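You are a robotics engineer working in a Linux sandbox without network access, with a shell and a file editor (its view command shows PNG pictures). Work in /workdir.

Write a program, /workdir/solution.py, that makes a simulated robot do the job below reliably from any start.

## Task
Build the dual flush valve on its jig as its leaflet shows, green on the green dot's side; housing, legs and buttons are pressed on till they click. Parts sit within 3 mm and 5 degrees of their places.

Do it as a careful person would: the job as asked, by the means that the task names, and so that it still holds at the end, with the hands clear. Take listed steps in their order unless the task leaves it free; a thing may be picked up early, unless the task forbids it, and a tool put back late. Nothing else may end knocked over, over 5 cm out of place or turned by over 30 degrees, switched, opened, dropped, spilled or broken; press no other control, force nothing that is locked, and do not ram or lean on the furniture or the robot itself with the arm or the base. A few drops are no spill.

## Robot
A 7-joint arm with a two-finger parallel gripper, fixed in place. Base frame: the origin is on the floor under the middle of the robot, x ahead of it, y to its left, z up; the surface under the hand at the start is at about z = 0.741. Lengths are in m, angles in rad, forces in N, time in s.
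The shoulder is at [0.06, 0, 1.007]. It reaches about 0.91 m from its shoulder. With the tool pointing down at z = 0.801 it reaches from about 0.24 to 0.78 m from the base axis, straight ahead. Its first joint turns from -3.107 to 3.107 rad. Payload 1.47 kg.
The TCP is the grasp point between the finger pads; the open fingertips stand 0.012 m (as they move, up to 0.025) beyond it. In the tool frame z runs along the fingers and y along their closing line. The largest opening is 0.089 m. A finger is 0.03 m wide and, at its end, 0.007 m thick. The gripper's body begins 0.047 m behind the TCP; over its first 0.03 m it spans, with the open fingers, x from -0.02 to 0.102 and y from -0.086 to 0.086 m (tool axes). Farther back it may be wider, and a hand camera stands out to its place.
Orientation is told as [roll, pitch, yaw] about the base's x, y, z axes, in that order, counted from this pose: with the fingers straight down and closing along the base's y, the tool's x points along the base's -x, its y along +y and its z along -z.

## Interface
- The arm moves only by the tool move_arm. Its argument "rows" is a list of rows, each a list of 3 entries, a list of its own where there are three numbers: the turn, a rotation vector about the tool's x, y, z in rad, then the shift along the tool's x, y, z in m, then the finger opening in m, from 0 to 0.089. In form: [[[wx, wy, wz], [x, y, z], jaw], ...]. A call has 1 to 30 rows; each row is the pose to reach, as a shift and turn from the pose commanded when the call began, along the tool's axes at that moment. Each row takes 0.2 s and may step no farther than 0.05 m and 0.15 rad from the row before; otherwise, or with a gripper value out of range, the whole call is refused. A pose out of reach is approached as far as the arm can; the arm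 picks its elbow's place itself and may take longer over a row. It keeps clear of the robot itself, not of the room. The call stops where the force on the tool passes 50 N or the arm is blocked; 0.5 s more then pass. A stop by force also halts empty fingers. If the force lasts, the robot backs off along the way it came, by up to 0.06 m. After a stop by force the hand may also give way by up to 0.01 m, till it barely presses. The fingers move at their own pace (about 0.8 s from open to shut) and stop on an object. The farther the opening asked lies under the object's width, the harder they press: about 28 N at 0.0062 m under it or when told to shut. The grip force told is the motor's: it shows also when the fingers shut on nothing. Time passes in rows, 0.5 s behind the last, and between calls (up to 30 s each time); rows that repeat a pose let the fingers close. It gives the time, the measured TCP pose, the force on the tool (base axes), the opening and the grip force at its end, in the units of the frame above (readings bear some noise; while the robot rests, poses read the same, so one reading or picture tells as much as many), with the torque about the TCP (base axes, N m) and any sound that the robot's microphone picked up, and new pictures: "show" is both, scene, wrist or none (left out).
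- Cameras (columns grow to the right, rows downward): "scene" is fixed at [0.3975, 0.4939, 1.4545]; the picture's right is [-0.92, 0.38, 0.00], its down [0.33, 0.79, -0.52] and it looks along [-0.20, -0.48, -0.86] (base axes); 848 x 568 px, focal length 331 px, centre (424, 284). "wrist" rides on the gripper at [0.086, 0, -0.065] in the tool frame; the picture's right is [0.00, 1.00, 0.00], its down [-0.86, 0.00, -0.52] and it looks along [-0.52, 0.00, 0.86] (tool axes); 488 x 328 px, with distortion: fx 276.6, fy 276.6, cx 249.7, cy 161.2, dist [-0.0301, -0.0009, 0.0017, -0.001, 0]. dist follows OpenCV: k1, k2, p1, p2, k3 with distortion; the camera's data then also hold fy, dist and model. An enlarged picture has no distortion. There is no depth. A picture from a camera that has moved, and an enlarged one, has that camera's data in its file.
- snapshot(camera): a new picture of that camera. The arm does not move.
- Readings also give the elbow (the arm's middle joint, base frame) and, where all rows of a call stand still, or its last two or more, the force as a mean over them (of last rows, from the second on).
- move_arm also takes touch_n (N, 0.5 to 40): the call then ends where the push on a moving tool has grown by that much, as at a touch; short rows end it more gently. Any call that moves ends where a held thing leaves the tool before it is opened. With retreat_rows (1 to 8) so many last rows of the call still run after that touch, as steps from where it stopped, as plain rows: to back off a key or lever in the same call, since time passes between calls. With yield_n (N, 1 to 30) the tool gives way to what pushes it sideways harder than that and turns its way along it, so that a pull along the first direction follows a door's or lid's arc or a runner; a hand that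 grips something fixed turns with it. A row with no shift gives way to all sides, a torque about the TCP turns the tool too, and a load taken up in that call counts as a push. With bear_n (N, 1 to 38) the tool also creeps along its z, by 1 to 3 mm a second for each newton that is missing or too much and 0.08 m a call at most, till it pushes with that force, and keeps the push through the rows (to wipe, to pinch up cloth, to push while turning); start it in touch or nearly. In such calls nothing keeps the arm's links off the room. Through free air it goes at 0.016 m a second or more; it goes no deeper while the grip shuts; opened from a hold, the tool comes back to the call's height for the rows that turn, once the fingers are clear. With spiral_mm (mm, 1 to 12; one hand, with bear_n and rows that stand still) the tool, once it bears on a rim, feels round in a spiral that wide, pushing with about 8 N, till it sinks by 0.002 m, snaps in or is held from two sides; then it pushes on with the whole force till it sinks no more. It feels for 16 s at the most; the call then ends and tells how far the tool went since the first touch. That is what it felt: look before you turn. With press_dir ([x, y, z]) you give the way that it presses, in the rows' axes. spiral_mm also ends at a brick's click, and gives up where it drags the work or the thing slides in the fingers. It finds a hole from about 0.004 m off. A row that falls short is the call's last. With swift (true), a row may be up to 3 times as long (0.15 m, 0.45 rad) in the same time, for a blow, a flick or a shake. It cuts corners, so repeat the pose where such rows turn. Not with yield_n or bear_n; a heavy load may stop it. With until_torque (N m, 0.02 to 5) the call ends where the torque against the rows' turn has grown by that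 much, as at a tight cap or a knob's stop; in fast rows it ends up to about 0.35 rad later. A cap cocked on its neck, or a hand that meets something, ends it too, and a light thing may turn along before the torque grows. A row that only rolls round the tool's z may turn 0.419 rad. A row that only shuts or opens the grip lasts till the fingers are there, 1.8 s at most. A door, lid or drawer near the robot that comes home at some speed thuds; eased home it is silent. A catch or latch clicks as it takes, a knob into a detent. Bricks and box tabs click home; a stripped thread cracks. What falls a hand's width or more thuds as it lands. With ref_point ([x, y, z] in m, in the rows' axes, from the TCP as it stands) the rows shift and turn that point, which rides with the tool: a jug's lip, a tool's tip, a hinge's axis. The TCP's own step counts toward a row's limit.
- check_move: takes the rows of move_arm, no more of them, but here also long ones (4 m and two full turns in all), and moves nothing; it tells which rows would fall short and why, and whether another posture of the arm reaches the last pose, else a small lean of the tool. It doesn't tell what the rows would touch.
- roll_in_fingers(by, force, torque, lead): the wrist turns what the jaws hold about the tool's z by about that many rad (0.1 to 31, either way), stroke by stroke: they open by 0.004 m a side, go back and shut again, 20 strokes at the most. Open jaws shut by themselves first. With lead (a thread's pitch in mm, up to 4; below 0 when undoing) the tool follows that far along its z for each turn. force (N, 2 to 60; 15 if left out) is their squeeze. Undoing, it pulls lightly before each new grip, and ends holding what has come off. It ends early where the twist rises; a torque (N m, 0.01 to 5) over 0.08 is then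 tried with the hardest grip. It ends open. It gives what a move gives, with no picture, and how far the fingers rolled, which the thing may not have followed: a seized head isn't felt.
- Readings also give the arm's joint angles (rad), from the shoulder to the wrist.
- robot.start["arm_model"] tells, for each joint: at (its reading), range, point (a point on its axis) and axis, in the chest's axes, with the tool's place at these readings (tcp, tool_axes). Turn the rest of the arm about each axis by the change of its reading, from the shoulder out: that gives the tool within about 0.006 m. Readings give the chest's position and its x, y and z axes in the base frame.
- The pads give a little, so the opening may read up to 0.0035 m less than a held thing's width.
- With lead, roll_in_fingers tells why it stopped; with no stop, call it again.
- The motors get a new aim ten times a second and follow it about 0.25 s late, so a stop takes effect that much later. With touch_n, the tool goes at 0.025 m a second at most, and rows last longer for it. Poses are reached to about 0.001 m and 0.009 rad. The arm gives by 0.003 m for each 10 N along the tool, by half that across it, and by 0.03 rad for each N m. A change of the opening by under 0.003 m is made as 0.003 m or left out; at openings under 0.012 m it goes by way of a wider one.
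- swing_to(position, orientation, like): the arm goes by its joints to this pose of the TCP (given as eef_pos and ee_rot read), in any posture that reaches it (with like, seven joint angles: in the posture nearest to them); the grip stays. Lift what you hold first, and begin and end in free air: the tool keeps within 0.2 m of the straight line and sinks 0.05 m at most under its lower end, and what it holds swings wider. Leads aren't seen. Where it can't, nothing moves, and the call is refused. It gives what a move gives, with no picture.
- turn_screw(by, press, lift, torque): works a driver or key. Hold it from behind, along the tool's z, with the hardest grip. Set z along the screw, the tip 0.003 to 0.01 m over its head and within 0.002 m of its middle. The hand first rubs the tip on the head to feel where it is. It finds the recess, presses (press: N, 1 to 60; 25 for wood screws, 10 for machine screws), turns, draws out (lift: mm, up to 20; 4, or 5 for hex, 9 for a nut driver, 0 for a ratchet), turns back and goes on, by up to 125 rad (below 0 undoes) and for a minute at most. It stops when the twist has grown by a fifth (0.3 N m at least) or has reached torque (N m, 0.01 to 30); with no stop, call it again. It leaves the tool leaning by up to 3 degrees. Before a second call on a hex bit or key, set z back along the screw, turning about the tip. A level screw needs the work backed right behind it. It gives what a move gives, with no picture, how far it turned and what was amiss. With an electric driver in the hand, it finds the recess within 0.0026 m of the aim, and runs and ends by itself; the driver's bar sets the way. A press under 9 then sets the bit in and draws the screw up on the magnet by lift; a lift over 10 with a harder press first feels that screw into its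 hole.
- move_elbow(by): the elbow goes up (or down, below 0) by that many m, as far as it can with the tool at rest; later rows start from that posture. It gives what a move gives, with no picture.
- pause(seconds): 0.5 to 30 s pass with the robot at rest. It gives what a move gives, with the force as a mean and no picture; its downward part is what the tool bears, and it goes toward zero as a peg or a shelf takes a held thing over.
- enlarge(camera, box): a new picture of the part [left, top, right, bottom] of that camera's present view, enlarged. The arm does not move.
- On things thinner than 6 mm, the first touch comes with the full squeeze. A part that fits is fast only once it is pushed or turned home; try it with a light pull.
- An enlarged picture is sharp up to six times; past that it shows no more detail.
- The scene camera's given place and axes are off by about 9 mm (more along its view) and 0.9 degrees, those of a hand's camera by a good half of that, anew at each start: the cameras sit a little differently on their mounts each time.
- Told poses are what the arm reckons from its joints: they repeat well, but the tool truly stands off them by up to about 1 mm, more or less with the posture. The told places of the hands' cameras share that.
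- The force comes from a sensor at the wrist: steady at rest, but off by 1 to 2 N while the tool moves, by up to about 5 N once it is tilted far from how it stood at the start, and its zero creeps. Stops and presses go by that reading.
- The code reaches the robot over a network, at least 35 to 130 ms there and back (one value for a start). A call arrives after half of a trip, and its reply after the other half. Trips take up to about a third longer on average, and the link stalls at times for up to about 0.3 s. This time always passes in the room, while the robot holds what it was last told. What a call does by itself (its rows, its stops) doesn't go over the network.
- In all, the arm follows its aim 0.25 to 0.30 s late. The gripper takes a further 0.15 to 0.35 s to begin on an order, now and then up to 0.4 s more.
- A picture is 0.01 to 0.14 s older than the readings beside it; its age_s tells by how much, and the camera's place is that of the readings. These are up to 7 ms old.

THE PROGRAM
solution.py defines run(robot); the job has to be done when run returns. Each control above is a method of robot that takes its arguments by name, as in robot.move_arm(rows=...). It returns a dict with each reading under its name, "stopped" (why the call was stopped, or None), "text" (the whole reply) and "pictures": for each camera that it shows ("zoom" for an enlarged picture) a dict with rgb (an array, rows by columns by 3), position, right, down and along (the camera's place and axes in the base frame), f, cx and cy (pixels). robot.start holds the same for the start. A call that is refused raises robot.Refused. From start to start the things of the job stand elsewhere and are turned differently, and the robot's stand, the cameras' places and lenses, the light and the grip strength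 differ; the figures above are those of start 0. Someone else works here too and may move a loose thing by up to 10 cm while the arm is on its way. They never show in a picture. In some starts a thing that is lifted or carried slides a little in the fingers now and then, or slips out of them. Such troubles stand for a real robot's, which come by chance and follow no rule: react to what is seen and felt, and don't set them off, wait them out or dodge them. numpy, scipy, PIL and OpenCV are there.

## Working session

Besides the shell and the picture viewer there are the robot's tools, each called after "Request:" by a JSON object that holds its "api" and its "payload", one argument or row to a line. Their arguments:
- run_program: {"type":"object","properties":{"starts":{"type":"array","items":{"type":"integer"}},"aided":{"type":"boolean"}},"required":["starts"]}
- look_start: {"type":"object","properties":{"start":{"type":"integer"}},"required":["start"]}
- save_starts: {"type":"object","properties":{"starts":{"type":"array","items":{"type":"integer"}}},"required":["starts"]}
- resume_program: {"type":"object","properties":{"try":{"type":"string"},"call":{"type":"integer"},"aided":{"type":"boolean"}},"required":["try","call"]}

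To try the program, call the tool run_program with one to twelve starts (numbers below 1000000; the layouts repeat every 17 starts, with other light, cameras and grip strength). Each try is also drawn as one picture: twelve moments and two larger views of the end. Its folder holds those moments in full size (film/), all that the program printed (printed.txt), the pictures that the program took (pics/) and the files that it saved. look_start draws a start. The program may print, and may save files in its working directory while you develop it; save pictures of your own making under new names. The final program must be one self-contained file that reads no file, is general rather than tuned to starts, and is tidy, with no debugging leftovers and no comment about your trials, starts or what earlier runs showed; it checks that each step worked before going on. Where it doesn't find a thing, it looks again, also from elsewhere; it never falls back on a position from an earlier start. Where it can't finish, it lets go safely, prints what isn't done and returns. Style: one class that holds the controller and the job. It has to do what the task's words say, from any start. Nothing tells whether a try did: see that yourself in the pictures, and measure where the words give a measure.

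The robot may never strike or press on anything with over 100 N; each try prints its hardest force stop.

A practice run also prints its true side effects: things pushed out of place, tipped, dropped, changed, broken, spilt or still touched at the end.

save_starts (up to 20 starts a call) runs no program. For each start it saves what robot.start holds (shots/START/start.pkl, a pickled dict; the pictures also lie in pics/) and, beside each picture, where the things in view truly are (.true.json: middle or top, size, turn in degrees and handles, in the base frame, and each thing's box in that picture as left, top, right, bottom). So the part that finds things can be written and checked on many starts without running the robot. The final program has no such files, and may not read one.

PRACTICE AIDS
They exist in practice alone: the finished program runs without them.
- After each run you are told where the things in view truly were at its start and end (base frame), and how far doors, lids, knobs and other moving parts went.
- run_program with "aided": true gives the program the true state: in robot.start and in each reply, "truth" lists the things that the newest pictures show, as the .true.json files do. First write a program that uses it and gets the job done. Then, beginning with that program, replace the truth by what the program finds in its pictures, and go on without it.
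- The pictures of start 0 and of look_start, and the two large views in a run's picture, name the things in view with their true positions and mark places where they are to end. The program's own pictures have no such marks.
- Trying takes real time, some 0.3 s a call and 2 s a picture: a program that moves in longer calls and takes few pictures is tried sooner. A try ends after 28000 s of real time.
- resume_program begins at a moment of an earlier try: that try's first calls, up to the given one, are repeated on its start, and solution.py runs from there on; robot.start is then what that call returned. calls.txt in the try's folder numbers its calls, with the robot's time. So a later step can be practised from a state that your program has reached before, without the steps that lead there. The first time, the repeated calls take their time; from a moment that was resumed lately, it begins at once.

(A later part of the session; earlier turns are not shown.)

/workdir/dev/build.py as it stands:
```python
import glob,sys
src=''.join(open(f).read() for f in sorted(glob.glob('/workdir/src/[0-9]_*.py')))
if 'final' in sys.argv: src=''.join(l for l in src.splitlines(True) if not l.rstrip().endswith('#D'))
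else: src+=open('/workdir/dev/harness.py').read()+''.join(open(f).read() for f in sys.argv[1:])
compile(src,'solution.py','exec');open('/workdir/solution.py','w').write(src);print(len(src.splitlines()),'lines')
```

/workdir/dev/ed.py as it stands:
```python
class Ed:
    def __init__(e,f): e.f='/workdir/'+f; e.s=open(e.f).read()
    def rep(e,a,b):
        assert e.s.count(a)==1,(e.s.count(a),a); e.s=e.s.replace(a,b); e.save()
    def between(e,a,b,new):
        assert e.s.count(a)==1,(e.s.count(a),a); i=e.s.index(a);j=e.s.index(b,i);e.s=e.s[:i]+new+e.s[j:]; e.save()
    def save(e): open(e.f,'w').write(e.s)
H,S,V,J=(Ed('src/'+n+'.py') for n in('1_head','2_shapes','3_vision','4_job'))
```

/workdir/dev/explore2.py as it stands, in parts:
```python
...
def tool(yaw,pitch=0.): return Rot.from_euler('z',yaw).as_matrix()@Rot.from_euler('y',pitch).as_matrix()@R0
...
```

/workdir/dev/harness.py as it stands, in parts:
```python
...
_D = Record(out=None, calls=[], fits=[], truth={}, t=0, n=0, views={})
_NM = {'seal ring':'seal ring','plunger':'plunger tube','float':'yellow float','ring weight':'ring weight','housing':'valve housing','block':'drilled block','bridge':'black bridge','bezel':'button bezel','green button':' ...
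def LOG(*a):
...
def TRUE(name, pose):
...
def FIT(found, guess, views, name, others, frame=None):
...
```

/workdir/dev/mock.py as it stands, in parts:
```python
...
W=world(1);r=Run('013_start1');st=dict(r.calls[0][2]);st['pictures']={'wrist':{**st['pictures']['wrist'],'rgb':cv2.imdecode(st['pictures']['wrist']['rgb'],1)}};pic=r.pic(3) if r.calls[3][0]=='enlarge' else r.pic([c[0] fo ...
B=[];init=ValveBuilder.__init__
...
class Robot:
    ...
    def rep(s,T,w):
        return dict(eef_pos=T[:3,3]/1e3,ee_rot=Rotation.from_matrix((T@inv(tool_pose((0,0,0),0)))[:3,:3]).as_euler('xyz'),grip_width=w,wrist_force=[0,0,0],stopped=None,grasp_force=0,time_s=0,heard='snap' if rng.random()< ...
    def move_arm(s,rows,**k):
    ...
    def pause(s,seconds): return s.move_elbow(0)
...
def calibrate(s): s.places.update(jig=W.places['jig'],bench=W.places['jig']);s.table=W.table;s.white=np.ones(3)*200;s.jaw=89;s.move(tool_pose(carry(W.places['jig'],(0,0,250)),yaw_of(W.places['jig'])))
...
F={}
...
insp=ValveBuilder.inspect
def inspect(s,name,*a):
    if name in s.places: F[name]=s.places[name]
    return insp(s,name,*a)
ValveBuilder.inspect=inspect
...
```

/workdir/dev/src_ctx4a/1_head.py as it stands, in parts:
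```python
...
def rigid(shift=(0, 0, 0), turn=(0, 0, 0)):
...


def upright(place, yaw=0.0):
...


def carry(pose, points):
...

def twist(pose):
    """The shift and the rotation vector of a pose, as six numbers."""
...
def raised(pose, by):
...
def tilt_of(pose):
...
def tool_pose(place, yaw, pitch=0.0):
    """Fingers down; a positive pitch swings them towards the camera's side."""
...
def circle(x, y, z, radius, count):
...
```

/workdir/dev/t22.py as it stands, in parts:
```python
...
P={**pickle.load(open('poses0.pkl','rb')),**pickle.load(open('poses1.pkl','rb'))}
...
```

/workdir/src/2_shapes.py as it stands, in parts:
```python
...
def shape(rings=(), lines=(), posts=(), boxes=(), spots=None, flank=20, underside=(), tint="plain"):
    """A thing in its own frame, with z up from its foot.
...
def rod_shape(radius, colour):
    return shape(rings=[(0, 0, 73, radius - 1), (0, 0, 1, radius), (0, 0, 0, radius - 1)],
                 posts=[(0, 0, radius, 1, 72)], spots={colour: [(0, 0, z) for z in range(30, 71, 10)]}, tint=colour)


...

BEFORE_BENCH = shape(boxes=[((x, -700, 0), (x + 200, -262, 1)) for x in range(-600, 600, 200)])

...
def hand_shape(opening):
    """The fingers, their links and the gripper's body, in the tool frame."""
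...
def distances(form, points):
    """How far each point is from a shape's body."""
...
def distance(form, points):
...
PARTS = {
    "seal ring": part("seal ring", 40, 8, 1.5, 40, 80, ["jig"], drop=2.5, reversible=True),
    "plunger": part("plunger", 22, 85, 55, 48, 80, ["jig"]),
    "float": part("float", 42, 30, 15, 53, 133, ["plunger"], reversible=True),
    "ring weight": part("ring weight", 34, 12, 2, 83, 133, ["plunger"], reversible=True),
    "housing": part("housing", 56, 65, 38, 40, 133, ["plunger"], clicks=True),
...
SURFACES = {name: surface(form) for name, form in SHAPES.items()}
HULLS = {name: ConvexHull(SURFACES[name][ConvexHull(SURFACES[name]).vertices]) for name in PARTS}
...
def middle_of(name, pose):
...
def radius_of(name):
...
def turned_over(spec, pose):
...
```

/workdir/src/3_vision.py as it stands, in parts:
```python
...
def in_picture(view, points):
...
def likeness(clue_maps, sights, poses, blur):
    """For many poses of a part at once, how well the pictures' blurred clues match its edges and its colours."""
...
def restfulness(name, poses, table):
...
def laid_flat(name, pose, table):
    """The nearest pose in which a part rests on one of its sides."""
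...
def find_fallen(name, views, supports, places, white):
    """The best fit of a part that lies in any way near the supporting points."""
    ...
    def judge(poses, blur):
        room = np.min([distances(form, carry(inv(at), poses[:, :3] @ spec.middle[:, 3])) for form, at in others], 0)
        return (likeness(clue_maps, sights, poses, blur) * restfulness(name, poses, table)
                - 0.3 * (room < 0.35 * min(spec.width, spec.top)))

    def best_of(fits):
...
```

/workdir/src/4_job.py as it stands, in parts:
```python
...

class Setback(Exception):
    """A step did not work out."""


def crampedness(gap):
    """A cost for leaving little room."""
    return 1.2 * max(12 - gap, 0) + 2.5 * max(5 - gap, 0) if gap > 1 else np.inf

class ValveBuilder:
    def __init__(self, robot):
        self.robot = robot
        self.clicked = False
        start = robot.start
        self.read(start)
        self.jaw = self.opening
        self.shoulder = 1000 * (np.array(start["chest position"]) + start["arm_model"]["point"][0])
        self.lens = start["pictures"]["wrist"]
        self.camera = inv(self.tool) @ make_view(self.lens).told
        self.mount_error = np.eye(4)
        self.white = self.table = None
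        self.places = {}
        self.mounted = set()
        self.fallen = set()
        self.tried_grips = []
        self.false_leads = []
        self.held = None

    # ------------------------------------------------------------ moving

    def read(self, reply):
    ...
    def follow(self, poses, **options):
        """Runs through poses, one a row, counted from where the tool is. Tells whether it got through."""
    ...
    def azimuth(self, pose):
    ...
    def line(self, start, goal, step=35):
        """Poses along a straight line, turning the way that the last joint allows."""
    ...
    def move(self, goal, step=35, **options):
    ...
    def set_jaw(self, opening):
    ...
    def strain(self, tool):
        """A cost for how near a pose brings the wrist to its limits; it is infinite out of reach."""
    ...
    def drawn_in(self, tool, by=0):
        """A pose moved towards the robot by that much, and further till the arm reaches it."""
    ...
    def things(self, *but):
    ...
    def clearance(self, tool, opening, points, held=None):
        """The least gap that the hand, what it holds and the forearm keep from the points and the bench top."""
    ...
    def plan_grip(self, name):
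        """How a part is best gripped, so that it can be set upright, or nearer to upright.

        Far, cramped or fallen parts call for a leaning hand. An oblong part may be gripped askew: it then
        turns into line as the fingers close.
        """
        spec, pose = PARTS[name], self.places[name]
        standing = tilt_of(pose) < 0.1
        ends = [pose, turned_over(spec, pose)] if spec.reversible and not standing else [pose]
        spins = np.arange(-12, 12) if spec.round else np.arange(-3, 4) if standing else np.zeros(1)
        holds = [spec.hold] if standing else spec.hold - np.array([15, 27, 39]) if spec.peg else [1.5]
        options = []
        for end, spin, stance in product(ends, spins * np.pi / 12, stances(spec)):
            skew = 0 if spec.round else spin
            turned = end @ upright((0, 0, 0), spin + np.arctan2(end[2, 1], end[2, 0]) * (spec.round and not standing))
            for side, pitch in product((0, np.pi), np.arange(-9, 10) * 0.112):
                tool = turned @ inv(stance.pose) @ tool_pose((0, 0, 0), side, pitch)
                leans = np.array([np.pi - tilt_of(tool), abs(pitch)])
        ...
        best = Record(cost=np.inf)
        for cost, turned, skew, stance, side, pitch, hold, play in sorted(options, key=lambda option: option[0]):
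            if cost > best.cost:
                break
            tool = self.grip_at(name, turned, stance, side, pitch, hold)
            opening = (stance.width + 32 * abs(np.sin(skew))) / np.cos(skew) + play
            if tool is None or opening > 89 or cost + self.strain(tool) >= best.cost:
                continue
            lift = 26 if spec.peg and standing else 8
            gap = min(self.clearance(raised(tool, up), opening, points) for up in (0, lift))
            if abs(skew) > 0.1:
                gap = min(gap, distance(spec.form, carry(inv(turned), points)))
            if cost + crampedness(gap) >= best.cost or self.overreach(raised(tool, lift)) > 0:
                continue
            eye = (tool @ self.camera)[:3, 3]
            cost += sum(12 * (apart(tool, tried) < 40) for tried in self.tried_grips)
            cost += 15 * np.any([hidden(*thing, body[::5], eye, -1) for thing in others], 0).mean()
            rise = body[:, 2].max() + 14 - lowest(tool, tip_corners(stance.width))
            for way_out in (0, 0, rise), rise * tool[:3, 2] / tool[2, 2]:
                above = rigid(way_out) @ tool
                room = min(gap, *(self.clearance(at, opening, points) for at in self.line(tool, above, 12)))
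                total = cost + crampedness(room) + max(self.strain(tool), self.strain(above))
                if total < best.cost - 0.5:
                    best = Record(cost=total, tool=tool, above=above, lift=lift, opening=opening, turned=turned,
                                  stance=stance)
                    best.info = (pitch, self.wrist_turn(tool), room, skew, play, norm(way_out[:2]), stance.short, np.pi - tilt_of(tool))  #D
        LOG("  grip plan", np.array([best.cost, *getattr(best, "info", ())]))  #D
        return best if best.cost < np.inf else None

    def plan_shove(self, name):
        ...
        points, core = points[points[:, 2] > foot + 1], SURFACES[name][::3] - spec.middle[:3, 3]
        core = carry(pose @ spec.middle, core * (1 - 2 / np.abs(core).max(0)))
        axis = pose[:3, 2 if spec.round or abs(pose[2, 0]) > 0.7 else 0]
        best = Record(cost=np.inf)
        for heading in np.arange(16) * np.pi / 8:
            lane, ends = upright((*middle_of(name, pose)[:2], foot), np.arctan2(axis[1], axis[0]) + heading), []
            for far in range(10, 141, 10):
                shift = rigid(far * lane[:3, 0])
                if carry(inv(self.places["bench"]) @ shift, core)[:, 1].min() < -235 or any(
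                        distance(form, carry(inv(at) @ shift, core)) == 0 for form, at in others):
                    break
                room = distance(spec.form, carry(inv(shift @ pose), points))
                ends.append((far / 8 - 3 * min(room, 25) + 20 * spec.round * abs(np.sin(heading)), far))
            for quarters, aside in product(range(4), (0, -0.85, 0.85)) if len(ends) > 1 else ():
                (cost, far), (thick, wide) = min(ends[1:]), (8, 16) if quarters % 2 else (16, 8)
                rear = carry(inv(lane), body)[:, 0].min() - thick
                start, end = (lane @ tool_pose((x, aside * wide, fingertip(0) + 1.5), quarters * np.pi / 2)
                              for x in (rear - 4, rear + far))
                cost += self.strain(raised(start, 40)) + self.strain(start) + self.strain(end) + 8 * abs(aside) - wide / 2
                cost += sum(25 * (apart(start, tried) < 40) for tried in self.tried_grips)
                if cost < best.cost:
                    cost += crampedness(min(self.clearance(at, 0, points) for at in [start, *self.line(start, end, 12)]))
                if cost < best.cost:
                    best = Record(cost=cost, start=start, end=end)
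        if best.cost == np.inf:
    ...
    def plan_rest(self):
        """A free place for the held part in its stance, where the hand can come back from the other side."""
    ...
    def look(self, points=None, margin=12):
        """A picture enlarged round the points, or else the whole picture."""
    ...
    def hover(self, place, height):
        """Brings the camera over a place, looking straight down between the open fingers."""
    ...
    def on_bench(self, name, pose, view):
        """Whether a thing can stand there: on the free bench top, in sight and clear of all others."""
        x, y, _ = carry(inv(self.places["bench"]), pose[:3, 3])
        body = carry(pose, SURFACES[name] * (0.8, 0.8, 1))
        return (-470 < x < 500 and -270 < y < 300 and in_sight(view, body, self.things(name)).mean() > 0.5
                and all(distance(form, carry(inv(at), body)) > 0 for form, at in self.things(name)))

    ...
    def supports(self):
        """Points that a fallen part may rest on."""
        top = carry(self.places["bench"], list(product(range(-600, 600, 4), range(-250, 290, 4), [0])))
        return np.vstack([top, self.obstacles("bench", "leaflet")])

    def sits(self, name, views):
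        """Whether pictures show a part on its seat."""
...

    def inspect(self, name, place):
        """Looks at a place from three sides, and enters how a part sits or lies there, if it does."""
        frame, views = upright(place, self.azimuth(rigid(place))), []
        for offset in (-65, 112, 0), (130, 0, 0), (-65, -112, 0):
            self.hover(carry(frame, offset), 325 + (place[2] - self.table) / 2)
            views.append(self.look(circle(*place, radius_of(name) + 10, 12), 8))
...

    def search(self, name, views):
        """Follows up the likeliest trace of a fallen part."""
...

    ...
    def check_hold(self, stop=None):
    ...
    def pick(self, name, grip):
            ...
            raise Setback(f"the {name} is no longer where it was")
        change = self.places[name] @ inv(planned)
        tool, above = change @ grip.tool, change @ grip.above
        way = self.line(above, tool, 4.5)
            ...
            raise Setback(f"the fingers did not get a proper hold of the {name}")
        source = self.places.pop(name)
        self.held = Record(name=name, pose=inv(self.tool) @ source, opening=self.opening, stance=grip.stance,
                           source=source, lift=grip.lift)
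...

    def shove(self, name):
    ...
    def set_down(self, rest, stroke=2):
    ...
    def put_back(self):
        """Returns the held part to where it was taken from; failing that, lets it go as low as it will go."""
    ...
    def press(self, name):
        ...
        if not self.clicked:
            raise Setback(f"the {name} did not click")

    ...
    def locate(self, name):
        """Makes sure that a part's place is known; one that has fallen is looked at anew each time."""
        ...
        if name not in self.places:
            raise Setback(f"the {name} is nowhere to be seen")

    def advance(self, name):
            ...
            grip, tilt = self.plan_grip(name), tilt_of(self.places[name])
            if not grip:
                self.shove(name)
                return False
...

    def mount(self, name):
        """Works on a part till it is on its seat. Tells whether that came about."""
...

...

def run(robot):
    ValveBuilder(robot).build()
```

View /workdir/dev/a.png

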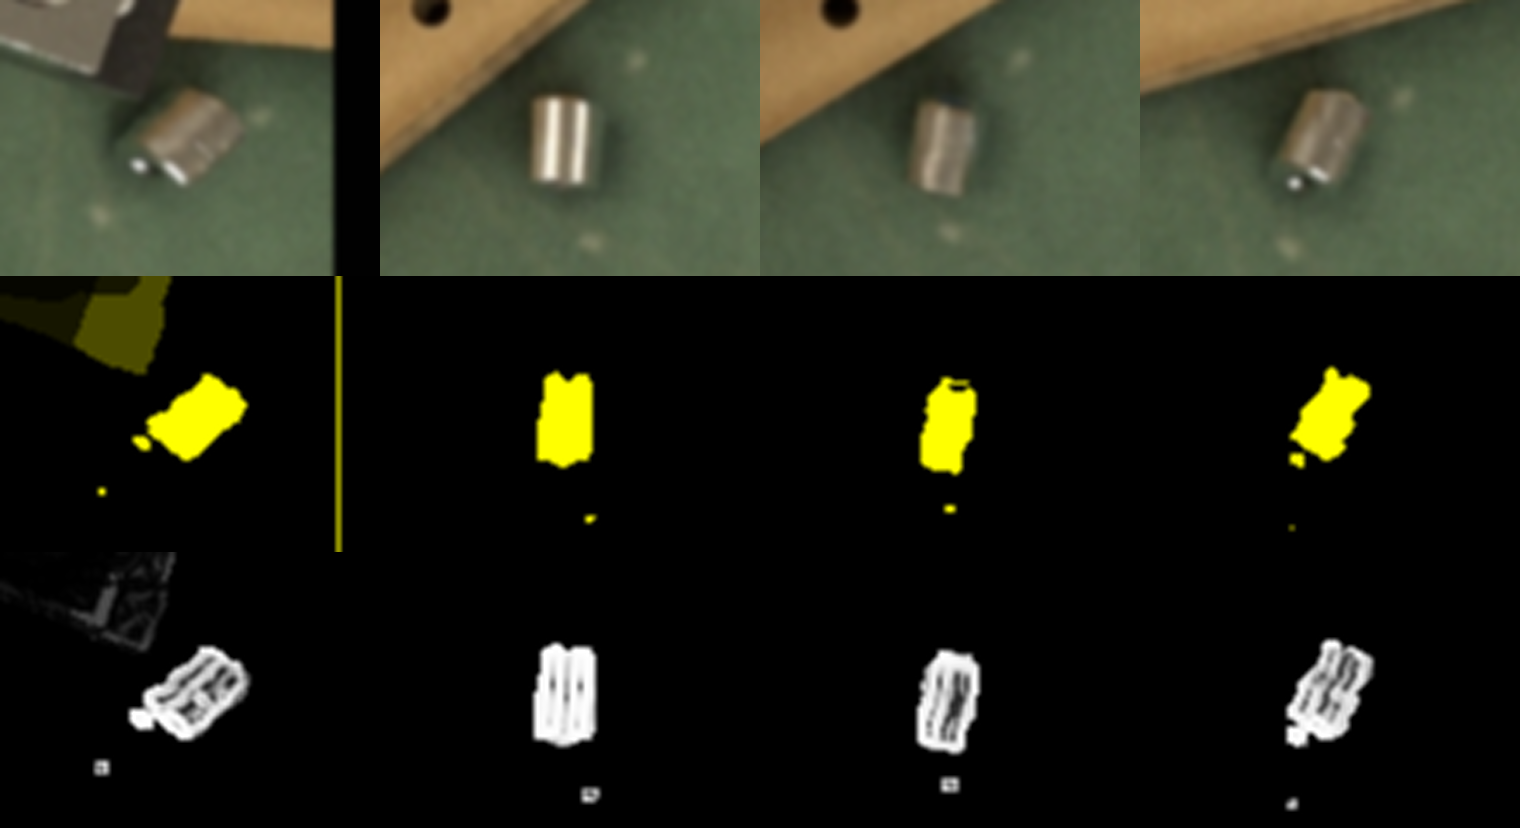

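```bash
cd /workdir/dev && cp -r ../src src_ctx5a && python3 - <<'E'
from ed import *
S.rep('''    return shape(rings=[(0, 0, 73, radius - 1), (0, 0, 1, radius), (0, 0, 0, radius - 1)],
                 posts=[(0, 0, radius, 1, 72)], spots={colour: [(0, 0, z) for z in range(30, 71, 10)]}, tint=colour)''',
'''    return shape(rings=[(0, 0, 73, radius - 1.2), (0, 0, 71.8, radius), (0, 0, 1.2, radius)],
                 underside=[(0, 0, 0, radius - 1.2)], posts=[(0, 0, radius, 1.2, 71.8)],
                 spots={colour: [(0, 0, z) for z in range(30, 71, 10)]}, tint=colour)''')
S.rep('''BEFORE_BENCH = shape(boxes=[((x, -700, 0), (x + 200, -262, 1)) for x in range(-600, 600, 200)])''',
'''BENCH_EDGE = -250
BEFORE_BENCH = shape(boxes=[((x, -700, 0), (x + 200, BENCH_EDGE - 12, 1)) for x in range(-600, 600, 200)])''')
V.rep('''        room = np.min([distances(form, carry(inv(at), poses[:, :3] @ spec.middle[:, 3])) for form, at in others], 0)
        return (likeness(clue_maps, sights, poses, blur) * restfulness(name, poses, table)
                - 0.3 * (room < 0.35 * min(spec.width, spec.top)))
''','''        middles = poses[:, :3] @ spec.middle[:, 3]
        room = np.min([distances(form, carry(inv(at), middles)) for form, at in others], axis=0)
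        unlikely = (room < 0.35 * min(spec.width, spec.top)) | (carry(inv(places["bench"]), middles)[:, 1] < BENCH_EDGE)
        return likeness(clue_maps, sights, poses, blur) * restfulness(name, poses, table) - 0.3 * unlikely
''')
J.rep('range(-250, 290, 4)','range(BENCH_EDGE, 290, 4)')
J.rep('.min() < -235 or any(','.min() < BENCH_EDGE + 15 or any(')
J.rep('and -270 < y < 300','and BENCH_EDGE - 20 < y < 300')
J.rep('''class Setback(Exception):
    """A step did not work out."""
''','''class Setback(Exception):
    """A step did not work out; it is worth so many tries."""

    def __init__(self, message, tries=5):
        super().__init__(message)
        self.tries = tries
''')
J.rep('''        self.fallen = set()
        self.tried_grips = []
''','''        self.fallen = set()
        self.tumbled = set()
        self.known_ends = {}
        self.tried_grips = []
        self.missed_grips = 0
''')
J.rep('''        ends = [pose, turned_over(spec, pose)] if spec.reversible and not standing else [pose]
''','''        either_end = spec.reversible and not standing and name not in self.known_ends
        ends = [pose, turned_over(spec, pose)] if either_end else [pose]
        lift = spec.stroke + 10 if name in self.mounted else 26 if spec.peg and standing else 8
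''')
J.rep('''            lift = 26 if spec.peg and standing else 8
            gap =''','''            gap =''')
J.rep('''                room = min(gap, *(self.clearance(at, opening, points) for at in self.line(tool, above, 12)))
                total = cost + crampedness(room) + max(self.strain(tool), self.strain(above))
                if total < best.cost - 0.5:
''','''                way = self.line(tool, above, 6)
                room = min(gap, *(self.clearance(at, opening, points) for at in way[::-2]))
                total = cost + crampedness(room) + max(self.strain(tool), self.strain(above))
                if total < best.cost - 0.5 and min(distance(hand_shape(opening), carry(inv(at), body)) for at in way) > 1:
''')
J.rep('''                rear = carry(inv(lane), body)[:, 0].min() - thick
''','''                along, across, _ = carry(inv(lane), body).T
                rear = along[np.abs(across - aside * wide) < wide + 2].min() - thick
''')
J.between('    def inspect(self, name, place):','    def search(self','''    def inspect(self, name, place, again=True):
        """Looks at a place from three sides, and enters how a part sits or lies there, if it does."""
        spec, frame, views = PARTS[name], upright(place, self.azimuth(rigid(place))), []
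        for offset in (-65, 112, 0), (130, 0, 0), (-65, -112, 0):
            self.hover(carry(frame, offset), 325 + (place[2] - self.table) / 2)
            views.append(self.look(circle(*place, radius_of(name) + 10, 12), 8))
        self.places.pop(name, None)
        seat = self.places["jig"] @ spec.seat
        if norm(place - middle_of(name, seat)) < 20 and self.sits(name, views):
            self.places[name] = seat
            self.mounted.add(name)
            return
        supports = self.supports()
        supports = supports[np.argsort(norm((supports - place)[:, :2], axis=1))[:500]]
        found = find_fallen(name, views, supports, self.places, self.white)
        LOG("NOTE inspect", name, found.merit, round(np.degrees(tilt_of(found.pose))), TRUE(name, found.pose), FIT(found, found.pose, views, name, self.things())[:0])  #D
        if found.merit < 0.78:
            return
        if np.mean([in_picture(view, carry(found.pose, SURFACES[name])) for view in views]) < 0.9:
            if again:
                self.inspect(name, middle_of(name, found.pose), again=False)
            return
        reverse = spec.reversible and found.pose[:3, 2] @ self.known_ends.get(name, (0, 0, 1)) < 0
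        pose = turned_over(spec, found.pose) if reverse else found.pose
        flat = laid_flat(name, pose, self.table)
        self.places[name] = flat if np.abs(carry(flat - pose, HULLS[name].points)).max() < 2.2 else pose
        self.fallen.add(name)
        self.tumbled.add(name)

''')
J.rep('''        change = self.places[name] @ inv(planned)
''','''        self.missed_grips += 1
        change = self.places[name] @ inv(planned)
''')
J.rep('''        source = self.places.pop(name)
''','''        source, self.missed_grips = self.places.pop(name), 0
        self.known_ends.pop(name, None)
        self.mounted.discard(name)
''')
J.rep('''did not click")''','''did not click", tries=3)''')
J.rep('''            raise Setback(f"the {name} is nowhere to be seen")''','''            raise Setback(f"the {name} is nowhere to be seen", tries=2)''')
J.rep('''            if not grip:
                self.shove(name)''','''            if not grip or self.missed_grips > 1:
                self.missed_grips = 0
                self.shove(name)''')
J.between('    def mount(self, name):','\ndef run(robot)','''    def take_off(self, name):
        """Takes a part off the valve again; a rod is laid down to go in other end first. Tells if it is off."""
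        self.locate(name)
        if name not in self.mounted:
            return True
        grip = self.plan_grip(name)
        if not grip:
            raise Setback(f"the hand cannot get at the {name}", tries=1)
        self.fallen.add(name)
        self.pick(name, grip)
        if PARTS[name].peg:
            self.held.stance = Record(pose=tool_pose((0, 0, 0), 0, 0.95) @ self.held.pose, short=1)
        self.set_down(self.plan_rest())
        self.known_ends[name] = -self.places[name][:3, 2]
        return False

    def persist(self, step, name):
        """Repeats a step on a part till it tells that it is done. Tells whether that came about."""
        self.tried_grips, self.clicked, setbacks = [], False, []
        for _ in range(18):
            LOG("==", name, _)  #D
            try:
                if step(name):
                    return True
            except (Setback, self.robot.Refused) as setback:
                print(setback)
                LOG("SETBACK", setback)  #D
                setbacks.append(str(setback))
                if self.held:
                    self.put_back()
                if setbacks.count(str(setback)) >= getattr(setback, "tries", 3):
                    break
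        return False

    def assemble(self):
        """Mounts the parts in the leaflet's order.

        A button clicks on one end of its rod only, and the ends look alike. So the button of a rod that has
        tumbled goes first, while the bezel can still come off for the rod to be turned round.
        """
        to_do, turns_left = self.to_do, 2
        while to_do:
            if to_do == ["green button", "blue button"] and "blue rod" in self.tumbled:
                to_do.reverse()
            name = to_do[0]
            rod = name.replace("button", "rod")
            if self.persist(self.advance, name):
                self.fallen.discard(to_do.pop(0))
            elif len(to_do) == 2 and name in self.mounted and rod in self.tumbled and turns_left:
                turns_left -= 1
                to_do[:0] = [rod, "bezel"]
                if not all(self.persist(self.take_off, part_name) for part_name in to_do[2::-1]):
                    return
            else:
                return

    def build(self):
        try:
            self.calibrate()
            self.assemble()
            self.move(self.drawn_in(raised(self.tool, max(self.table + 300 - self.tool[2, 3], 0))), 20)
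        except (Setback, self.robot.Refused) as setback:
            print(setback)
        print("Not mounted: " + ", ".join(self.to_do) if self.to_do else "The valve is built.")

''')
J.rep('''        self.places = {}
        self.mounted = set()''','''        self.places = {}
        self.to_do = list(PARTS)
        self.mounted = set()''')
E
cat > exp4.py <<'E'

# dev only: opens the fingers during some carries, to exercise the recovery code
def _run(robot):
    rng=np.random.default_rng(int(robot.start['pictures']['wrist']['rgb'].sum())%100000)
    b=ValveBuilder(robot);todo={n for n in PARTS if rng.random()<{'seal ring':.15,'ring weight':.2,'float':.3,'green rod':0,'blue rod':0}.get(n,.3)}
    todo.add(rng.choice(['green rod','blue rod']))
    carry_to=b.carry_to
    def dropping(goal):
        name=b.held.name
        if name not in todo: return carry_to(goal)
        todo.discard(name);P=[]
        b.follow=lambda poses:P.extend(poses) or False
        try: carry_to(goal)
        except Setback: pass
        del b.follow
        k=int(rng.integers(3,len(P)+2));o=b.tool;P+=[P[-1]]*5
        if k>20: b.follow(P[:k-15]);o=P[k-16];P=P[k-15:];k=15
        st=[twist(inv(o)@p) for p in P[:k+3]];w=b.opening+7
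        b.read(robot.move_arm(rows=[[x[3:].tolist(),(x[:3]/1e3).tolist(),(b.jaw if j<k-2 else w)/1e3] for j,x in enumerate(st)]))
        LOG('NOTE DROP',carry(inv(b.places['jig']),b.tool[:3,3]).round(),_D.t)
        for j in range(8):
            r=robot.pause(seconds=.5);LOG('  track',_D.t,*[(carry(inv(b.places['jig']),1000*np.array(t['centre'])).round().tolist(),t.get('tilt')) for t in _D.truth.get(_NM[name],[])])
        b.set_jaw(w);b.check_hold('left the tool')
    b.carry_to=dropping
    b.build()
E
(python3 t9.py > /tmp/t9.txt; python3 mock.py exp4.py) & python3 t26.py | cut -c1-110 | grep -e SHOVE -e FAIL -e 999; python3 t30.py 015_start7:button; wait; cat /tmp/t9.txt | cut -c1-260
```

```text
second leg 1 72 2s 1 block SHOVE [-18.  72.   0.]
bezel 1 180 2s 6 jig SHOVE [ 61. -19.  -0.]
plunger 10 97 5s 0 bridge FAIL the hand cannot get at the plunger
green rod 10 68 11s 2 jig SHOVE [-23.  -6.   0.]
bridge 11 180 1s 0 bench SHOVE [  4. -44.  -0.]
bridge 2 90 1s 10 block SHOVE [ 50. -21.  -0.]
second leg 5 91 2s 6 bezel SHOVE [-49. -42.   0.]
green rod 5 90 5s 2 block SHOVE [-19.  15.   0.]
green rod 7 90 6s 0 block SHOVE [ -44. -105.   -0.]
blue rod 7 90 2s 3 block SHOVE [-10.  32.   0.]
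015_start7 682 blue button [189.  -3.  10.] 0.54/0.72 e3  0.42/0.47 e323 [ 397. -249.   27.]
NOTE swing; the seal ring is no longer where it was
SETBACK; NOTE DROP; the ring weight slipped out of the fingers
SETBACK; NOTE swing; NOTE search ring weight; NOTE inspect ring weight; 0 25s bridge: p0.34 w-0.2 gap11 k0.8 o6 a10 sg25; green button: p-0.34 w-2.1 gap14 k0.0 o14 a9 sg11; blue button: p0.00 w2.4 gap9 k0.0 o14 a0 sg11
1 16s green button: p0.45 w0.4 gap50 k0.0 o14 a0 sg11
2 16s bridge: p0.45 w-0.9 gap13 k0.3 o14 a0 sg25
3 16s 
4 26s blue button: p-0.56 w-2.8 gap7 k0.0 o14 a17 sg10
5 16s 
6 17s 
7 14s plunger: p0.11 w-1.5 gap50 k0.0 o14 a0 sg35; green rod: p0.11 w-1.2 gap24 k0.0 o14 a0 sg8; blue rod: p0.22 w-0.9 gap40 k0.0 o14 a0 sg8
8 17s blue button: p0.45 w0.6 gap39 k0.0 o14 a0 sg10
9 18s bridge: p0.00 w0.3 gap2 k0.0 o6 a0 sg25; bezel: p0.11 w-0.3 gap10 k0.0 o14 a0 sg10
10 21s first leg: p-0.11 w-2.7 gap12 k0.0 o14 a0 sg17
11 19s bridge: p0.11 w-0.5 gap11 k0.0 o14 a0 sg26; blue button: p0.45 w-0.1 gap11 k0.0 o14 a13 sg10
12 22s bridge: p0.34 w-0.5 gap34 k0.0 o14 a0 sg25; green button: p-0.56 w-2.4 gap14 k0.0 o14 a17 sg10
   route 280 110 110 -0.06 [8, 30]
13 15s first leg: p0.11 w1.5 gap20 k0.0 o14 a0 sg20; second leg: p0.11 w-1.1 gap27 k0.0 o14 a0 sg19; bridge: p0.34 w-0.5 gap8 k0.5 o14 a10 sg25; green rod: p0.11 w-1.0 gap24 k0.0 o14 a0 sg8; blue rod: p0.22 w-0.9 gap40 k0.0 o14 a0 sg8
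14 18s bezel: p-0.11 w-1.5 gap13 k0.0 o14 a0 sg10
15 18s 
16 25s first leg: p0.56 w-0.1 gap7 k0.0 o6 a0 sg22; second leg: p-0.11 w-2.4 gap10 k0.0 o14 a0 sg17Traceback (most recent call last):
  File "/workdir/dev/mock.py", line 52, in <module>
    core._run(core._Spy(Robot()));print('calls',len(core._D.calls))
    ~~~~~~~~~^^^^^^^^^^^^^^^^^^^^
  File "<string>", line 25, in _run
  File "/workdir/solution.py", line 1656, in build
    def _run(robot):
                ^^^^
  File "/workdir/solution.py", line 1643, in assemble
    def __getattr__(s, name):
               ^^^^^^^^^^^^^^
  File "/workdir/solution.py", line 1619, in persist
    es = [((middle_of(name, pose) if name in PARTS else carry(pose, (0, 0, t['size'][2] * 500))) - 1000 * np.array(t['centre']), t) for t in ts]
                   ^^^^^^^^^^
  File "/workdir/solution.py", line 1579, in advance
    self.fallen.discard(name)
    ^^^^^
  File "/workdir/solution.py", line 1573, in locate
    """Works on a part till it is on its seat. Tells whether that came about."""
        ^^^^^^^^^^^^^
  File "/workdir/solution.py", line 1371, in survey
  File "/workdir/solution.py", line 1350, in search
    self.search(name, views)
    ^^^^^^^^^^^^^^^^^
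  File "/workdir/dev/mock.py", line 49, in inspect
    return insp(s,name,*a)
  File "/workdir/solution.py", line 1332, in inspect
    def survey(self):
                ^^^^^
TypeError: inspect() got an unexpected keyword argument 'again'
```

```bash
cd /workdir/dev && python3 - <<'E'
s=open('mock.py').read()
s=s.replace("def inspect(s,name,*a):\n    if name in s.places: F[name]=s.places[name]\n    return insp(s,name,*a)","def inspect(s,name,*a,**k):\n    if name in s.places: F[name]=laid_flat(name,s.places[name],W.table)\n    return insp(s,name,*a,**k)\ncore.in_picture=lambda v,p:np.ones(np.shape(p)[:-1],bool)\nNC=[0]\ntk=ValveBuilder.take_off\ndef take_off(s,n):\n    NC[0]=1;print('TAKE OFF',n);return tk(s,n)\nValveBuilder.take_off=take_off")
s=s.replace("heard='snap' if rng.random()<.1 else None","heard='snap' if rng.random()<.1 and (NC[0] or len(B[0].to_do)>2) else None")
open('mock.py','w').write(s)
E
python3 mock.py exp4.py 2>&1 | tr '\n' ' ' | sed 's/NOTE swing; //g' | cut -c1-3000
```

```text
the seal ring is no longer where it was SETBACK; NOTE DROP; the ring weight slipped out of the fingers SETBACK; NOTE search ring weight; NOTE inspect ring weight; NOTE inspect ring weight; NOTE inspect ring weight; NOTE DROP; the second leg slipped out of the fingers SETBACK; NOTE search second leg; NOTE inspect second leg; NOTE DROP; the green rod slipped out of the fingers SETBACK; NOTE sits s0.10 v1.00 d(-0.00 0.00 0.00|0 0 0); NOTE inspect green rod; the green button did not click SETBACK; the green button did not click SETBACK; the green button did not click SETBACK; TAKE OFF green button TAKE OFF green button NOTE inspect green button; TAKE OFF bezel TAKE OFF bezel NOTE inspect bezel; TAKE OFF green rod TAKE OFF green rod NOTE inspect green rod; NOTE inspect green rod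; NOTE inspect bezel; NOTE inspect green button; NOTE DROP; the blue button slipped out of the fingers SETBACK; NOTE search blue button; NOTE inspect blue button; NOTE inspect blue button; the blue button is no longer where it was SETBACK; NOTE inspect blue button; The valve is built. calls 722 
```

```bash
cd /workdir/dev && python3 build.py exp4.py
```

```text
1738 lines
```

Request:
{"api": "run_program", "payload": {
  "starts": [20,21,22,23,25,32],
  "aided": true
}}

```text
start 20: the program ran to its end; ended at 1963 s after 1053 calls; force stops 0; side effects: none; picture: runs/016_start20/film.png
truly, at the start (base frame, m): seal ring middle [0.247, 0.532, 0.745], turned -172.0 degrees; plunger tube middle [0.32, 0.587, 0.783], turned 121.0 degrees; yellow float middle [0.165, 0.481, 0.756], turned -19.0 degrees; ring weight middle [0.326, 0.351, 0.747], turned 152.0 degrees; black bridge middle [0.291, 0.264, 0.749], turned 147.0 degrees; green push rod middle [0.637, 0.367, 0.782], turned -44.0 degrees; blue push rod middle [0.67, 0.335, 0.782], turned -44.0 degrees; button bezel middle [0.49, 0.237, 0.747], turned -161.0 degrees; valve housing middle [0.138, 0.63, 0.773], turned -26.0 degrees; bridge leg middle [0.57, 0.43, 0.809], turned -44.0 degrees; bridge leg middle [0.603, 0.399, 0.809], turned -44.0 degrees; large flush button middle [0.381, 0.28, 0.753], turned -120.0 degrees; small flush button middle [0.493, 0.147, 0.753], turned 113.0 degrees; valve base middle [0.419, 0.423, 0.781], turned -49.0 degrees; leaflet middle [0.439, 0.68, 0.873], turned -47.0 degrees; brown spares box right front ear middle [0.031, 0.669, 0.742], turned to -0.0 degrees (shut 90.0, open 0.0)
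truly, at the end (base frame, m): plunger tube middle [0.42, 0.423, 0.831], turned 91.0 degrees; black bridge middle [0.419, 0.424, 0.894], turned -49.0 degrees; blue push rod middle [0.43, 0.41, 0.882], turned 143.0 degrees; button bezel middle [0.419, 0.425, 0.908], turned -47.0 degrees; valve housing middle [0.419, 0.423, 0.813], turned -72.0 degrees; bridge leg middle [0.391, 0.455, 0.844], turned -50.0 degrees; bridge leg middle [0.448, 0.39, 0.844], turned -162.0 degrees; large flush button middle [0.408, 0.438, 0.921], turned -6.0 degrees; small flush button middle [0.493, 0.147, 0.753], turned 113.0 degrees; valve base middle [0.419, 0.423, 0.781], turned -49.0 degrees; bench vice screw bar middle [0.692, 0.448, 0.907], turned to 0.0 degrees (shut 0.0, open 200.0); leaflet middle [0.439, 0.68, 0.873], turned -47.0 degrees; bench vice jaw middle [0.749, 0.497, 0.931], slid to 0.0 (shut 0.0, open 0.08); drilled block middle [0.62, 0.383, 0.752], turned -44.0 degrees
truly, parts that move: brown spares box right front ear turns from 90 (shut) to 0 (open) degrees: -0 at the start, -0 to -0 on the way, -0 at the end; bench vice screw bar turns from 0 (shut) to 200 (open) degrees: 0 at the start, 0 to 0 on the way, 0 at the end; bench vice jaw slides from 0 (shut) to 80 (open) mm: 0 at the start, 0 to 0 on the way, 0 at the end; brown spares box right side turns from 90 (shut) to 0 (open) degrees: -0 at the start, -0 to -0 on the way, -0 at the end; brown spares box right back ear turns from 90 (shut) to 0 (open) degrees: 0 at the start, 0 to 0 on the way, 0 at the end; brown spares box inner wall turns from 90 (shut) to 0 (open) degrees: 0 at the start, 0 to 0 on the way, 0 at the end
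the seal ring slipped out of the fingers
the second leg slipped out of the fingers
the green rod slipped out of the fingers
the green button slipped out of the fingers
the green button slipped out of the fingers
the green button did not click
the green button did not click
the green button did not click
the green button is no longer where it was
the green button did not click
the green button did not click
the green button did not click
the green button slipped out of the fingers
the green button did not click
the green button did not click
the green button did not click
Not mounted: green button, blue button

start 21: the program ran to its end; ended at 1149 s after 567 calls; force stops 0; side effects: none; picture: runs/016_start21/film.png
truly, at the start (base frame, m): seal ring middle [0.136, 0.359, 0.736], turned 134.0 degrees; plunger tube middle [0.237, 0.467, 0.775], turned -84.0 degrees; yellow float middle [0.17, 0.602, 0.747], turned -60.0 degrees; ring weight middle [0.062, 0.571, 0.738], turned 141.0 degrees; black bridge middle [0.459, 0.186, 0.74], turned -163.0 degrees; green push rod middle [0.596, 0.286, 0.774], turned -39.0 degrees; blue push rod middle [0.632, 0.257, 0.774], turned -39.0 degrees; button bezel middle [0.283, 0.244, 0.739], turned -86.0 degrees; valve housing middle [0.099, 0.435, 0.765], turned 60.0 degrees; bridge leg middle [0.524, 0.344, 0.8], turned -39.0 degrees; bridge leg middle [0.56, 0.315, 0.8], turned -39.0 degrees; large flush button middle [0.474, 0.08, 0.744], turned 125.0 degrees; small flush button middle [0.593, 0.466, 0.744], turned 135.0 degrees; brown spares box right front ear middle [-0.04, 0.587, 0.734], turned to -0.0 degrees (shut 90.0, open 0.0); leaflet middle [0.364, 0.646, 0.865], turned -42.0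 degrees; brown spares box right side middle [0.022, 0.654, 0.734], turned to -0.0 degrees (shut 90.0, open 0.0)
truly, at the end (base frame, m): plunger tube middle [0.374, 0.385, 0.823], turned -102.0 degrees; black bridge middle [0.374, 0.384, 0.885], turned -42.0 degrees; green push rod middle [0.36, 0.396, 0.874], turned -13.0 degrees; blue push rod middle [0.387, 0.372, 0.874], turned -159.0 degrees; button bezel middle [0.373, 0.385, 0.9], turned -42.0 degrees; valve housing middle [0.373, 0.385, 0.805], turned 17.0 degrees; bridge leg middle [0.342, 0.414, 0.835], turned 152.0 degrees; bridge leg middle [0.405, 0.356, 0.835], turned 12.0 degrees; large flush button middle [0.474, 0.08, 0.744], turned 125.0 degrees; small flush button middle [0.57, 0.577, 0.745], turned 163.0 degrees; valve base middle [0.373, 0.385, 0.772], turned -43.0 degrees
truly, parts that move: brown spares box right front ear turns from 90 (shut) to 0 (open) degrees: -0 at the start, -0 to -0 on the way, -0 at the end; brown spares box right side turns from 90 (shut) to 0 (open) degrees: -0 at the start, -0 to -0 on the way, -0 at the end; bench vice screw bar turns from 0 (shut) to 200 (open) degrees: 0 at the start, 0 to 0 on the way, 0 at the end; bench vice jaw slides from 0 (shut) to 80 (open) mm: 0 at the start, 0 to 0 on the way, 0 at the end; brown spares box right back ear turns from 90 (shut) to 0 (open) degrees: 0 at the start, 0 to 0 on the way, 0 at the end; brown spares box right lid wing turns from 90 (shut) to 0 (open) degrees: 0 at the start, 0 to 0 on the way, 0 at the end; brown spares box front wall turns from 90 (shut) to 0 (open) degrees: -0 at the start, -0 to -0 on the way, -0 at the end
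the float is no longer where it was
the float slipped out of the fingers
the second leg slipped out of the fingers
the blue rod slipped out of the fingers
the blue button slipped out of the fingers
the blue button is nowhere to be seen
the blue button is nowhere to be seen
Not mounted: blue button, green button

start 22: the program ran to its end; ended at 1519 s after 864 calls; force stops 0; side effects: none; picture: runs/016_start22/film.png
truly, at the start (base frame, m): seal ring middle [0.309, 0.29, 0.743], turned -146.0 degrees; plunger tube middle [0.259, 0.505, 0.782], turned -123.0 degrees; yellow float middle [0.261, 0.421, 0.754], turned -149.0 degrees; ring weight middle [0.362, 0.481, 0.745], turned -152.0 degrees; black bridge middle [0.374, 0.205, 0.747], turned 65.0 degrees; green push rod middle [0.67, 0.261, 0.781], turned -54.0 degrees; blue push rod middle [0.697, 0.224, 0.781], turned -54.0 degrees; button bezel middle [0.524, 0.137, 0.746], turned -70.0 degrees; valve housing middle [0.315, 0.571, 0.772], turned 88.0 degrees; bridge leg middle [0.616, 0.336, 0.807], turned -54.0 degrees; bridge leg middle [0.643, 0.298, 0.807], turned -54.0 degrees; large flush button middle [0.449, 0.071, 0.751], turned -33.0 degrees; small flush button middle [0.661, 0.151, 0.751], turned 33.0 degrees; valve base middle [0.44, 0.384, 0.779], turned -48.0 degrees; drilled block middle [0.657, 0.28, 0.751], turned -54.0 degrees; bench vice screw bar middle [0.713, 0.416, 0.905], turned to 0.0 degrees (shut 0.0, open 200.0)
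truly, at the end (base frame, m): black bridge middle [0.44, 0.385, 0.892], turned -48.0 degrees; blue push rod middle [0.452, 0.371, 0.881], turned 145.0 degrees; button bezel middle [0.44, 0.386, 0.907], turned -48.0 degrees; valve housing middle [0.44, 0.384, 0.812], turned 63.0 degrees; bridge leg middle [0.411, 0.416, 0.842], turned -47.0 degrees; large flush button middle [0.429, 0.4, 0.919], turned -14.0 degrees; valve base middle [0.44, 0.384, 0.779], turned -48.0 degrees; bench vice screw bar middle [0.713, 0.416, 0.905], turned to 0.0 degrees (shut 0.0, open 200.0); leaflet middle [0.51, 0.627, 0.872], turned -48.0 degrees; bench vice jaw middle [0.768, 0.466, 0.929], slid to 0.0 (shut 0.0, open 0.08); drilled block middle [0.657, 0.28, 0.751], turned -54.0 degrees
truly, parts that move: bench vice screw bar turns from 0 (shut) to 200 (open) degrees: 0 at the start, 0 to 0 on the way, 0 at the end; bench vice jaw slides from 0 (shut) to 80 (open) mm: 0 at the start, 0 to 0 on the way, 0 at the end; brown spares box right back ear turns from 90 (shut) to 0 (open) degrees: 0 at the start, 0 to 0 on the way, 0 at the end
the green rod slipped out of the fingers
the bezel slipped out of the fingers
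the green button did not click
the green button did not click
the green button did not click
the green button did not click
the green button did not click
the green button did not click
the fingers did not get a proper hold of the green rod
the green button did not click
the green button did not click
the green button did not click
Not mounted: green button, blue button

start 23: the program ran to its end; ended at 505 s after 247 calls; force stops 0; side effects: none; picture: runs/016_start23/film.png
truly, at the start (base frame, m): seal ring middle [0.578, 0.254, 0.741], turned -9.0 degrees; plunger tube middle [0.564, 0.325, 0.78], turned 88.0 degrees; yellow float middle [0.467, 0.443, 0.752], turned 140.0 degrees; ring weight middle [0.326, 0.385, 0.743], turned -165.0 degrees; black bridge middle [0.454, -0.071, 0.745], turned -151.0 degrees; green push rod middle [0.622, -0.119, 0.779], turned -106.0 degrees; blue push rod middle [0.609, -0.164, 0.779], turned -106.0 degrees; button bezel middle [0.362, 0.148, 0.744], turned -143.0 degrees; valve housing middle [0.333, 0.305, 0.77], turned -53.0 degrees; bridge leg middle [0.646, -0.031, 0.805], turned -106.0 degrees; bridge leg middle [0.634, -0.075, 0.805], turned -106.0 degrees; large flush button middle [0.349, 0.027, 0.749], turned -9.0 degrees; small flush button middle [0.405, -0.212, 0.749], turned 37.0 degrees; valve base middle [0.537, 0.096, 0.777], turned -86.0 degrees; bench vice screw bar middle [0.77, -0.05, 0.903], turned to 0.0 degrees (shut 0.0, open 200.0); drilled block middle [0.628, -0.097, 0.749], turned -106.0 degrees
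truly, at the end (base frame, m): plunger tube middle [0.538, 0.097, 0.828], turned 55.0 degrees; black bridge middle [0.454, -0.071, 0.745], turned -151.0 degrees; green push rod middle [0.622, -0.119, 0.779], turned -106.0 degrees; blue push rod middle [0.609, -0.164, 0.779], turned -106.0 degrees; button bezel middle [0.362, 0.148, 0.744], turned -143.0 degrees; valve housing middle [0.537, 0.096, 0.81], turned -101.0 degrees; bridge leg middle [0.614, 0.05, 0.745], turned 5.0 degrees; bridge leg middle [0.634, -0.075, 0.805], turned -106.0 degrees; large flush button middle [0.349, 0.027, 0.749], turned -9.0 degrees; small flush button middle [0.405, -0.212, 0.749], turned 37.0 degrees; bench vice screw bar middle [0.77, -0.05, 0.903], turned to 0.0 degrees (shut 0.0, open 200.0); drilled block middle [0.628, -0.097, 0.749], turned -106.0 degrees; valve base middle [0.537, 0.096, 0.777], turned -86.0 degrees; bench vice jaw middle [0.844, -0.045, 0.927], slid to 0.0 (shut 0.0, open 0.08); flow meter middle [0.56, -0.38, 0.779], turned -86.0 degrees; leaflet middle [0.744, 0.228, 0.87], turned -87.0 degrees
truly, parts that move: bench vice screw bar turns from 0 (shut) to 200 (open) degrees: 0 at the start, 0 to 0 on the way, 0 at the end; bench vice jaw slides from 0 (shut) to 80 (open) mm: 0 at the start, 0 to 0 on the way, 0 at the end; brown spares box right back ear turns from 90 (shut) to 0 (open) degrees: 0 at the start, 0 to 0 on the way, 0 at the end; brown spares box right side turns from 90 (shut) to 0 (open) degrees: -0 at the start, -0 to -0 on the way, -0 at the end; brown spares box right front ear turns from 90 (shut) to 0 (open) degrees: -0 at the start, -0 to -0 on the way, -0 at the end; brown spares box inner wall turns from 90 (shut) to 0 (open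) degrees: 0 at the start, 0 to 0 on the way, 0 at the end
the ring weight slipped out of the fingers
the first leg slipped out of the fingers
the hand cannot get at the first leg
the hand cannot get at the first leg
the hand cannot get at the first leg
the hand cannot get at the first leg
the hand cannot get at the first leg
Not mounted: first leg, second leg, bridge, green rod, blue rod, bezel, green button, blue button

start 25: the program ran to its end; ended at 974 s after 551 calls; force stops 0; side effects: vice screw was changed; picture: runs/016_start25/film.png
truly, at the start (base frame, m): seal ring middle [0.302, 0.451, 0.742], turned -57.0 degrees; plunger tube middle [0.292, 0.634, 0.781], turned -99.0 degrees; yellow float middle [0.226, 0.416, 0.753], turned -59.0 degrees; ring weight middle [0.231, 0.514, 0.744], turned -164.0 degrees; black bridge middle [0.52, 0.238, 0.746], turned -152.0 degrees; green push rod middle [0.579, 0.4, 0.779], turned -55.0 degrees; blue push rod middle [0.606, 0.362, 0.779], turned -55.0 degrees; button bezel middle [0.409, 0.332, 0.744], turned -131.0 degrees; valve housing middle [0.166, 0.561, 0.77], turned 164.0 degrees; bridge leg middle [0.527, 0.476, 0.806], turned -55.0 degrees; bridge leg middle [0.553, 0.438, 0.806], turned -55.0 degrees; large flush button middle [0.421, 0.252, 0.75], turned 72.0 degrees; small flush button middle [0.73, 0.429, 0.75], turned 94.0 degrees; drilled block middle [0.566, 0.419, 0.749], turned -55.0 degrees; valve base middle [0.397, 0.537, 0.778], turned -43.0 degrees; valve insert middle [0.702, 0.165, 0.761], turned -43.0 degrees
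truly, at the end (base frame, m): plunger tube middle [0.397, 0.537, 0.829], turned -123.0 degrees; black bridge middle [0.397, 0.538, 0.891], turned -43.0 degrees; green push rod middle [0.384, 0.551, 0.88], turned 5.0 degrees; blue push rod middle [0.41, 0.525, 0.88], turned -31.0 degrees; button bezel middle [0.397, 0.539, 0.906], turned -43.0 degrees; valve housing middle [0.397, 0.537, 0.811], turned 136.0 degrees; bridge leg middle [0.366, 0.566, 0.841], turned -58.0 degrees; bridge leg middle [0.428, 0.508, 0.841], turned -42.0 degrees; large flush button middle [0.384, 0.551, 0.918], turned -97.0 degrees; small flush button middle [0.412, 0.526, 0.918], turned 165.0 degrees; valve base middle [0.397, 0.537, 0.778], turned -43.0 degrees; bench vice screw bar middle [0.666, 0.59, 0.904], turned to 19.9 degrees (shut 0.0, open 200.0); bench vice jaw middle [0.717, 0.645, 0.928], slid to 0.0003 (shut 0.0, open 0.08); drilled block middle [0.566, 0.419, 0.749], turned -55.0 degrees; leaflet middle [0.403, 0.804, 0.871], turned -40.0 degrees
truly, parts that move: bench vice screw bar turns from 0 (shut) to 200 (open) degrees: 0 at the start, 0 to 19.9 on the way, 19.9 at the end; bench vice jaw slides from 0 (shut) to 80 (open) mm: 0 at the start, 0 to 0.3 on the way, 0.3 at the end
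the seal ring slipped out of the fingers
the ring weight slipped out of the fingers
the green rod slipped out of the fingers
the blue button slipped out of the fingers
the hand cannot get at the blue button
the blue button slipped out of the fingers
The valve is built.

start 32: the program ran to its end; ended at 1019 s after 504 calls; force stops 0; side effects: none; picture: runs/016_start32/film.png
truly, at the start (base frame, m): seal ring middle [0.233, 0.664, 0.746], turned -41.0 degrees; plunger tube middle [0.248, 0.582, 0.785], turned 143.0 degrees; yellow float middle [0.148, 0.626, 0.757], turned 159.0 degrees; ring weight middle [0.115, 0.397, 0.748], turned 40.0 degrees; black bridge middle [0.254, 0.354, 0.75], turned 155.0 degrees; green push rod middle [0.516, 0.199, 0.784], turned -62.0 degrees; blue push rod middle [0.538, 0.158, 0.784], turned -62.0 degrees; button bezel middle [0.463, 0.126, 0.749], turned -47.0 degrees; valve housing middle [0.172, 0.516, 0.775], turned 59.0 degrees; bridge leg middle [0.473, 0.28, 0.81], turned -62.0 degrees; bridge leg middle [0.494, 0.239, 0.81], turned -62.0 degrees; large flush button middle [0.539, 0.369, 0.754], turned -21.0 degrees; small flush button middle [0.364, 0.196, 0.754], turned 19.0 degrees; valve base middle [0.38, 0.443, 0.782], turned -44.0 degrees; leaflet middle [0.415, 0.701, 0.875], turned -44.0 degrees; bench vice screw bar middle [0.65, 0.491, 0.908], turned to 0.0 degrees (shut 0.0, open 200.0)
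truly, at the end (base frame, m): plunger tube middle [0.38, 0.444, 0.833], turned 111.0 degrees; black bridge middle [0.379, 0.443, 0.895], turned -45.0 degrees; green push rod middle [0.367, 0.455, 0.884], turned -137.0 degrees; button bezel middle [0.379, 0.444, 0.91], turned -45.0 degrees; valve housing middle [0.38, 0.443, 0.815], turned 28.0 degrees; bridge leg middle [0.349, 0.473, 0.845], turned -44.0 degrees; bridge leg middle [0.41, 0.413, 0.845], turned -44.0 degrees; large flush button middle [0.616, 0.463, 0.756], turned -36.0 degrees; small flush button middle [0.364, 0.196, 0.754], turned 19.0 degrees; valve insert middle [0.677, 0.065, 0.765], turned -44.0 degrees; valve insert middle [0.716, 0.026, 0.765], turned -44.0 degrees; valve insert middle [0.755, -0.012, 0.765], turned -44.0 degrees
truly, parts that move: bench vice screw bar turns from 0 (shut) to 200 (open) degrees: 0 at the start, 0 to 0 on the way, 0 at the end; bench vice jaw slides from 0 (shut) to 80 (open) mm: 0 at the start, 0 to 0 on the way, 0 at the end; brown spares box right back ear turns from 90 (shut) to 0 (open) degrees: 0 at the start, 0 to 0 on the way, 0 at the end; brown spares box right side turns from 90 (shut) to 0 (open) degrees: -0 at the start, -0 to -0 on the way, -0 at the end; brown spares box right lid wing turns from 90 (shut) to 0 (open) degrees: 0 at the start, 0 to 0 on the way, 0 at the end
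the green rod slipped out of the fingers
the green button slipped out of the fingers
the green button is nowhere to be seen
the green button is nowhere to be seen
Not mounted: green button, blue button
```

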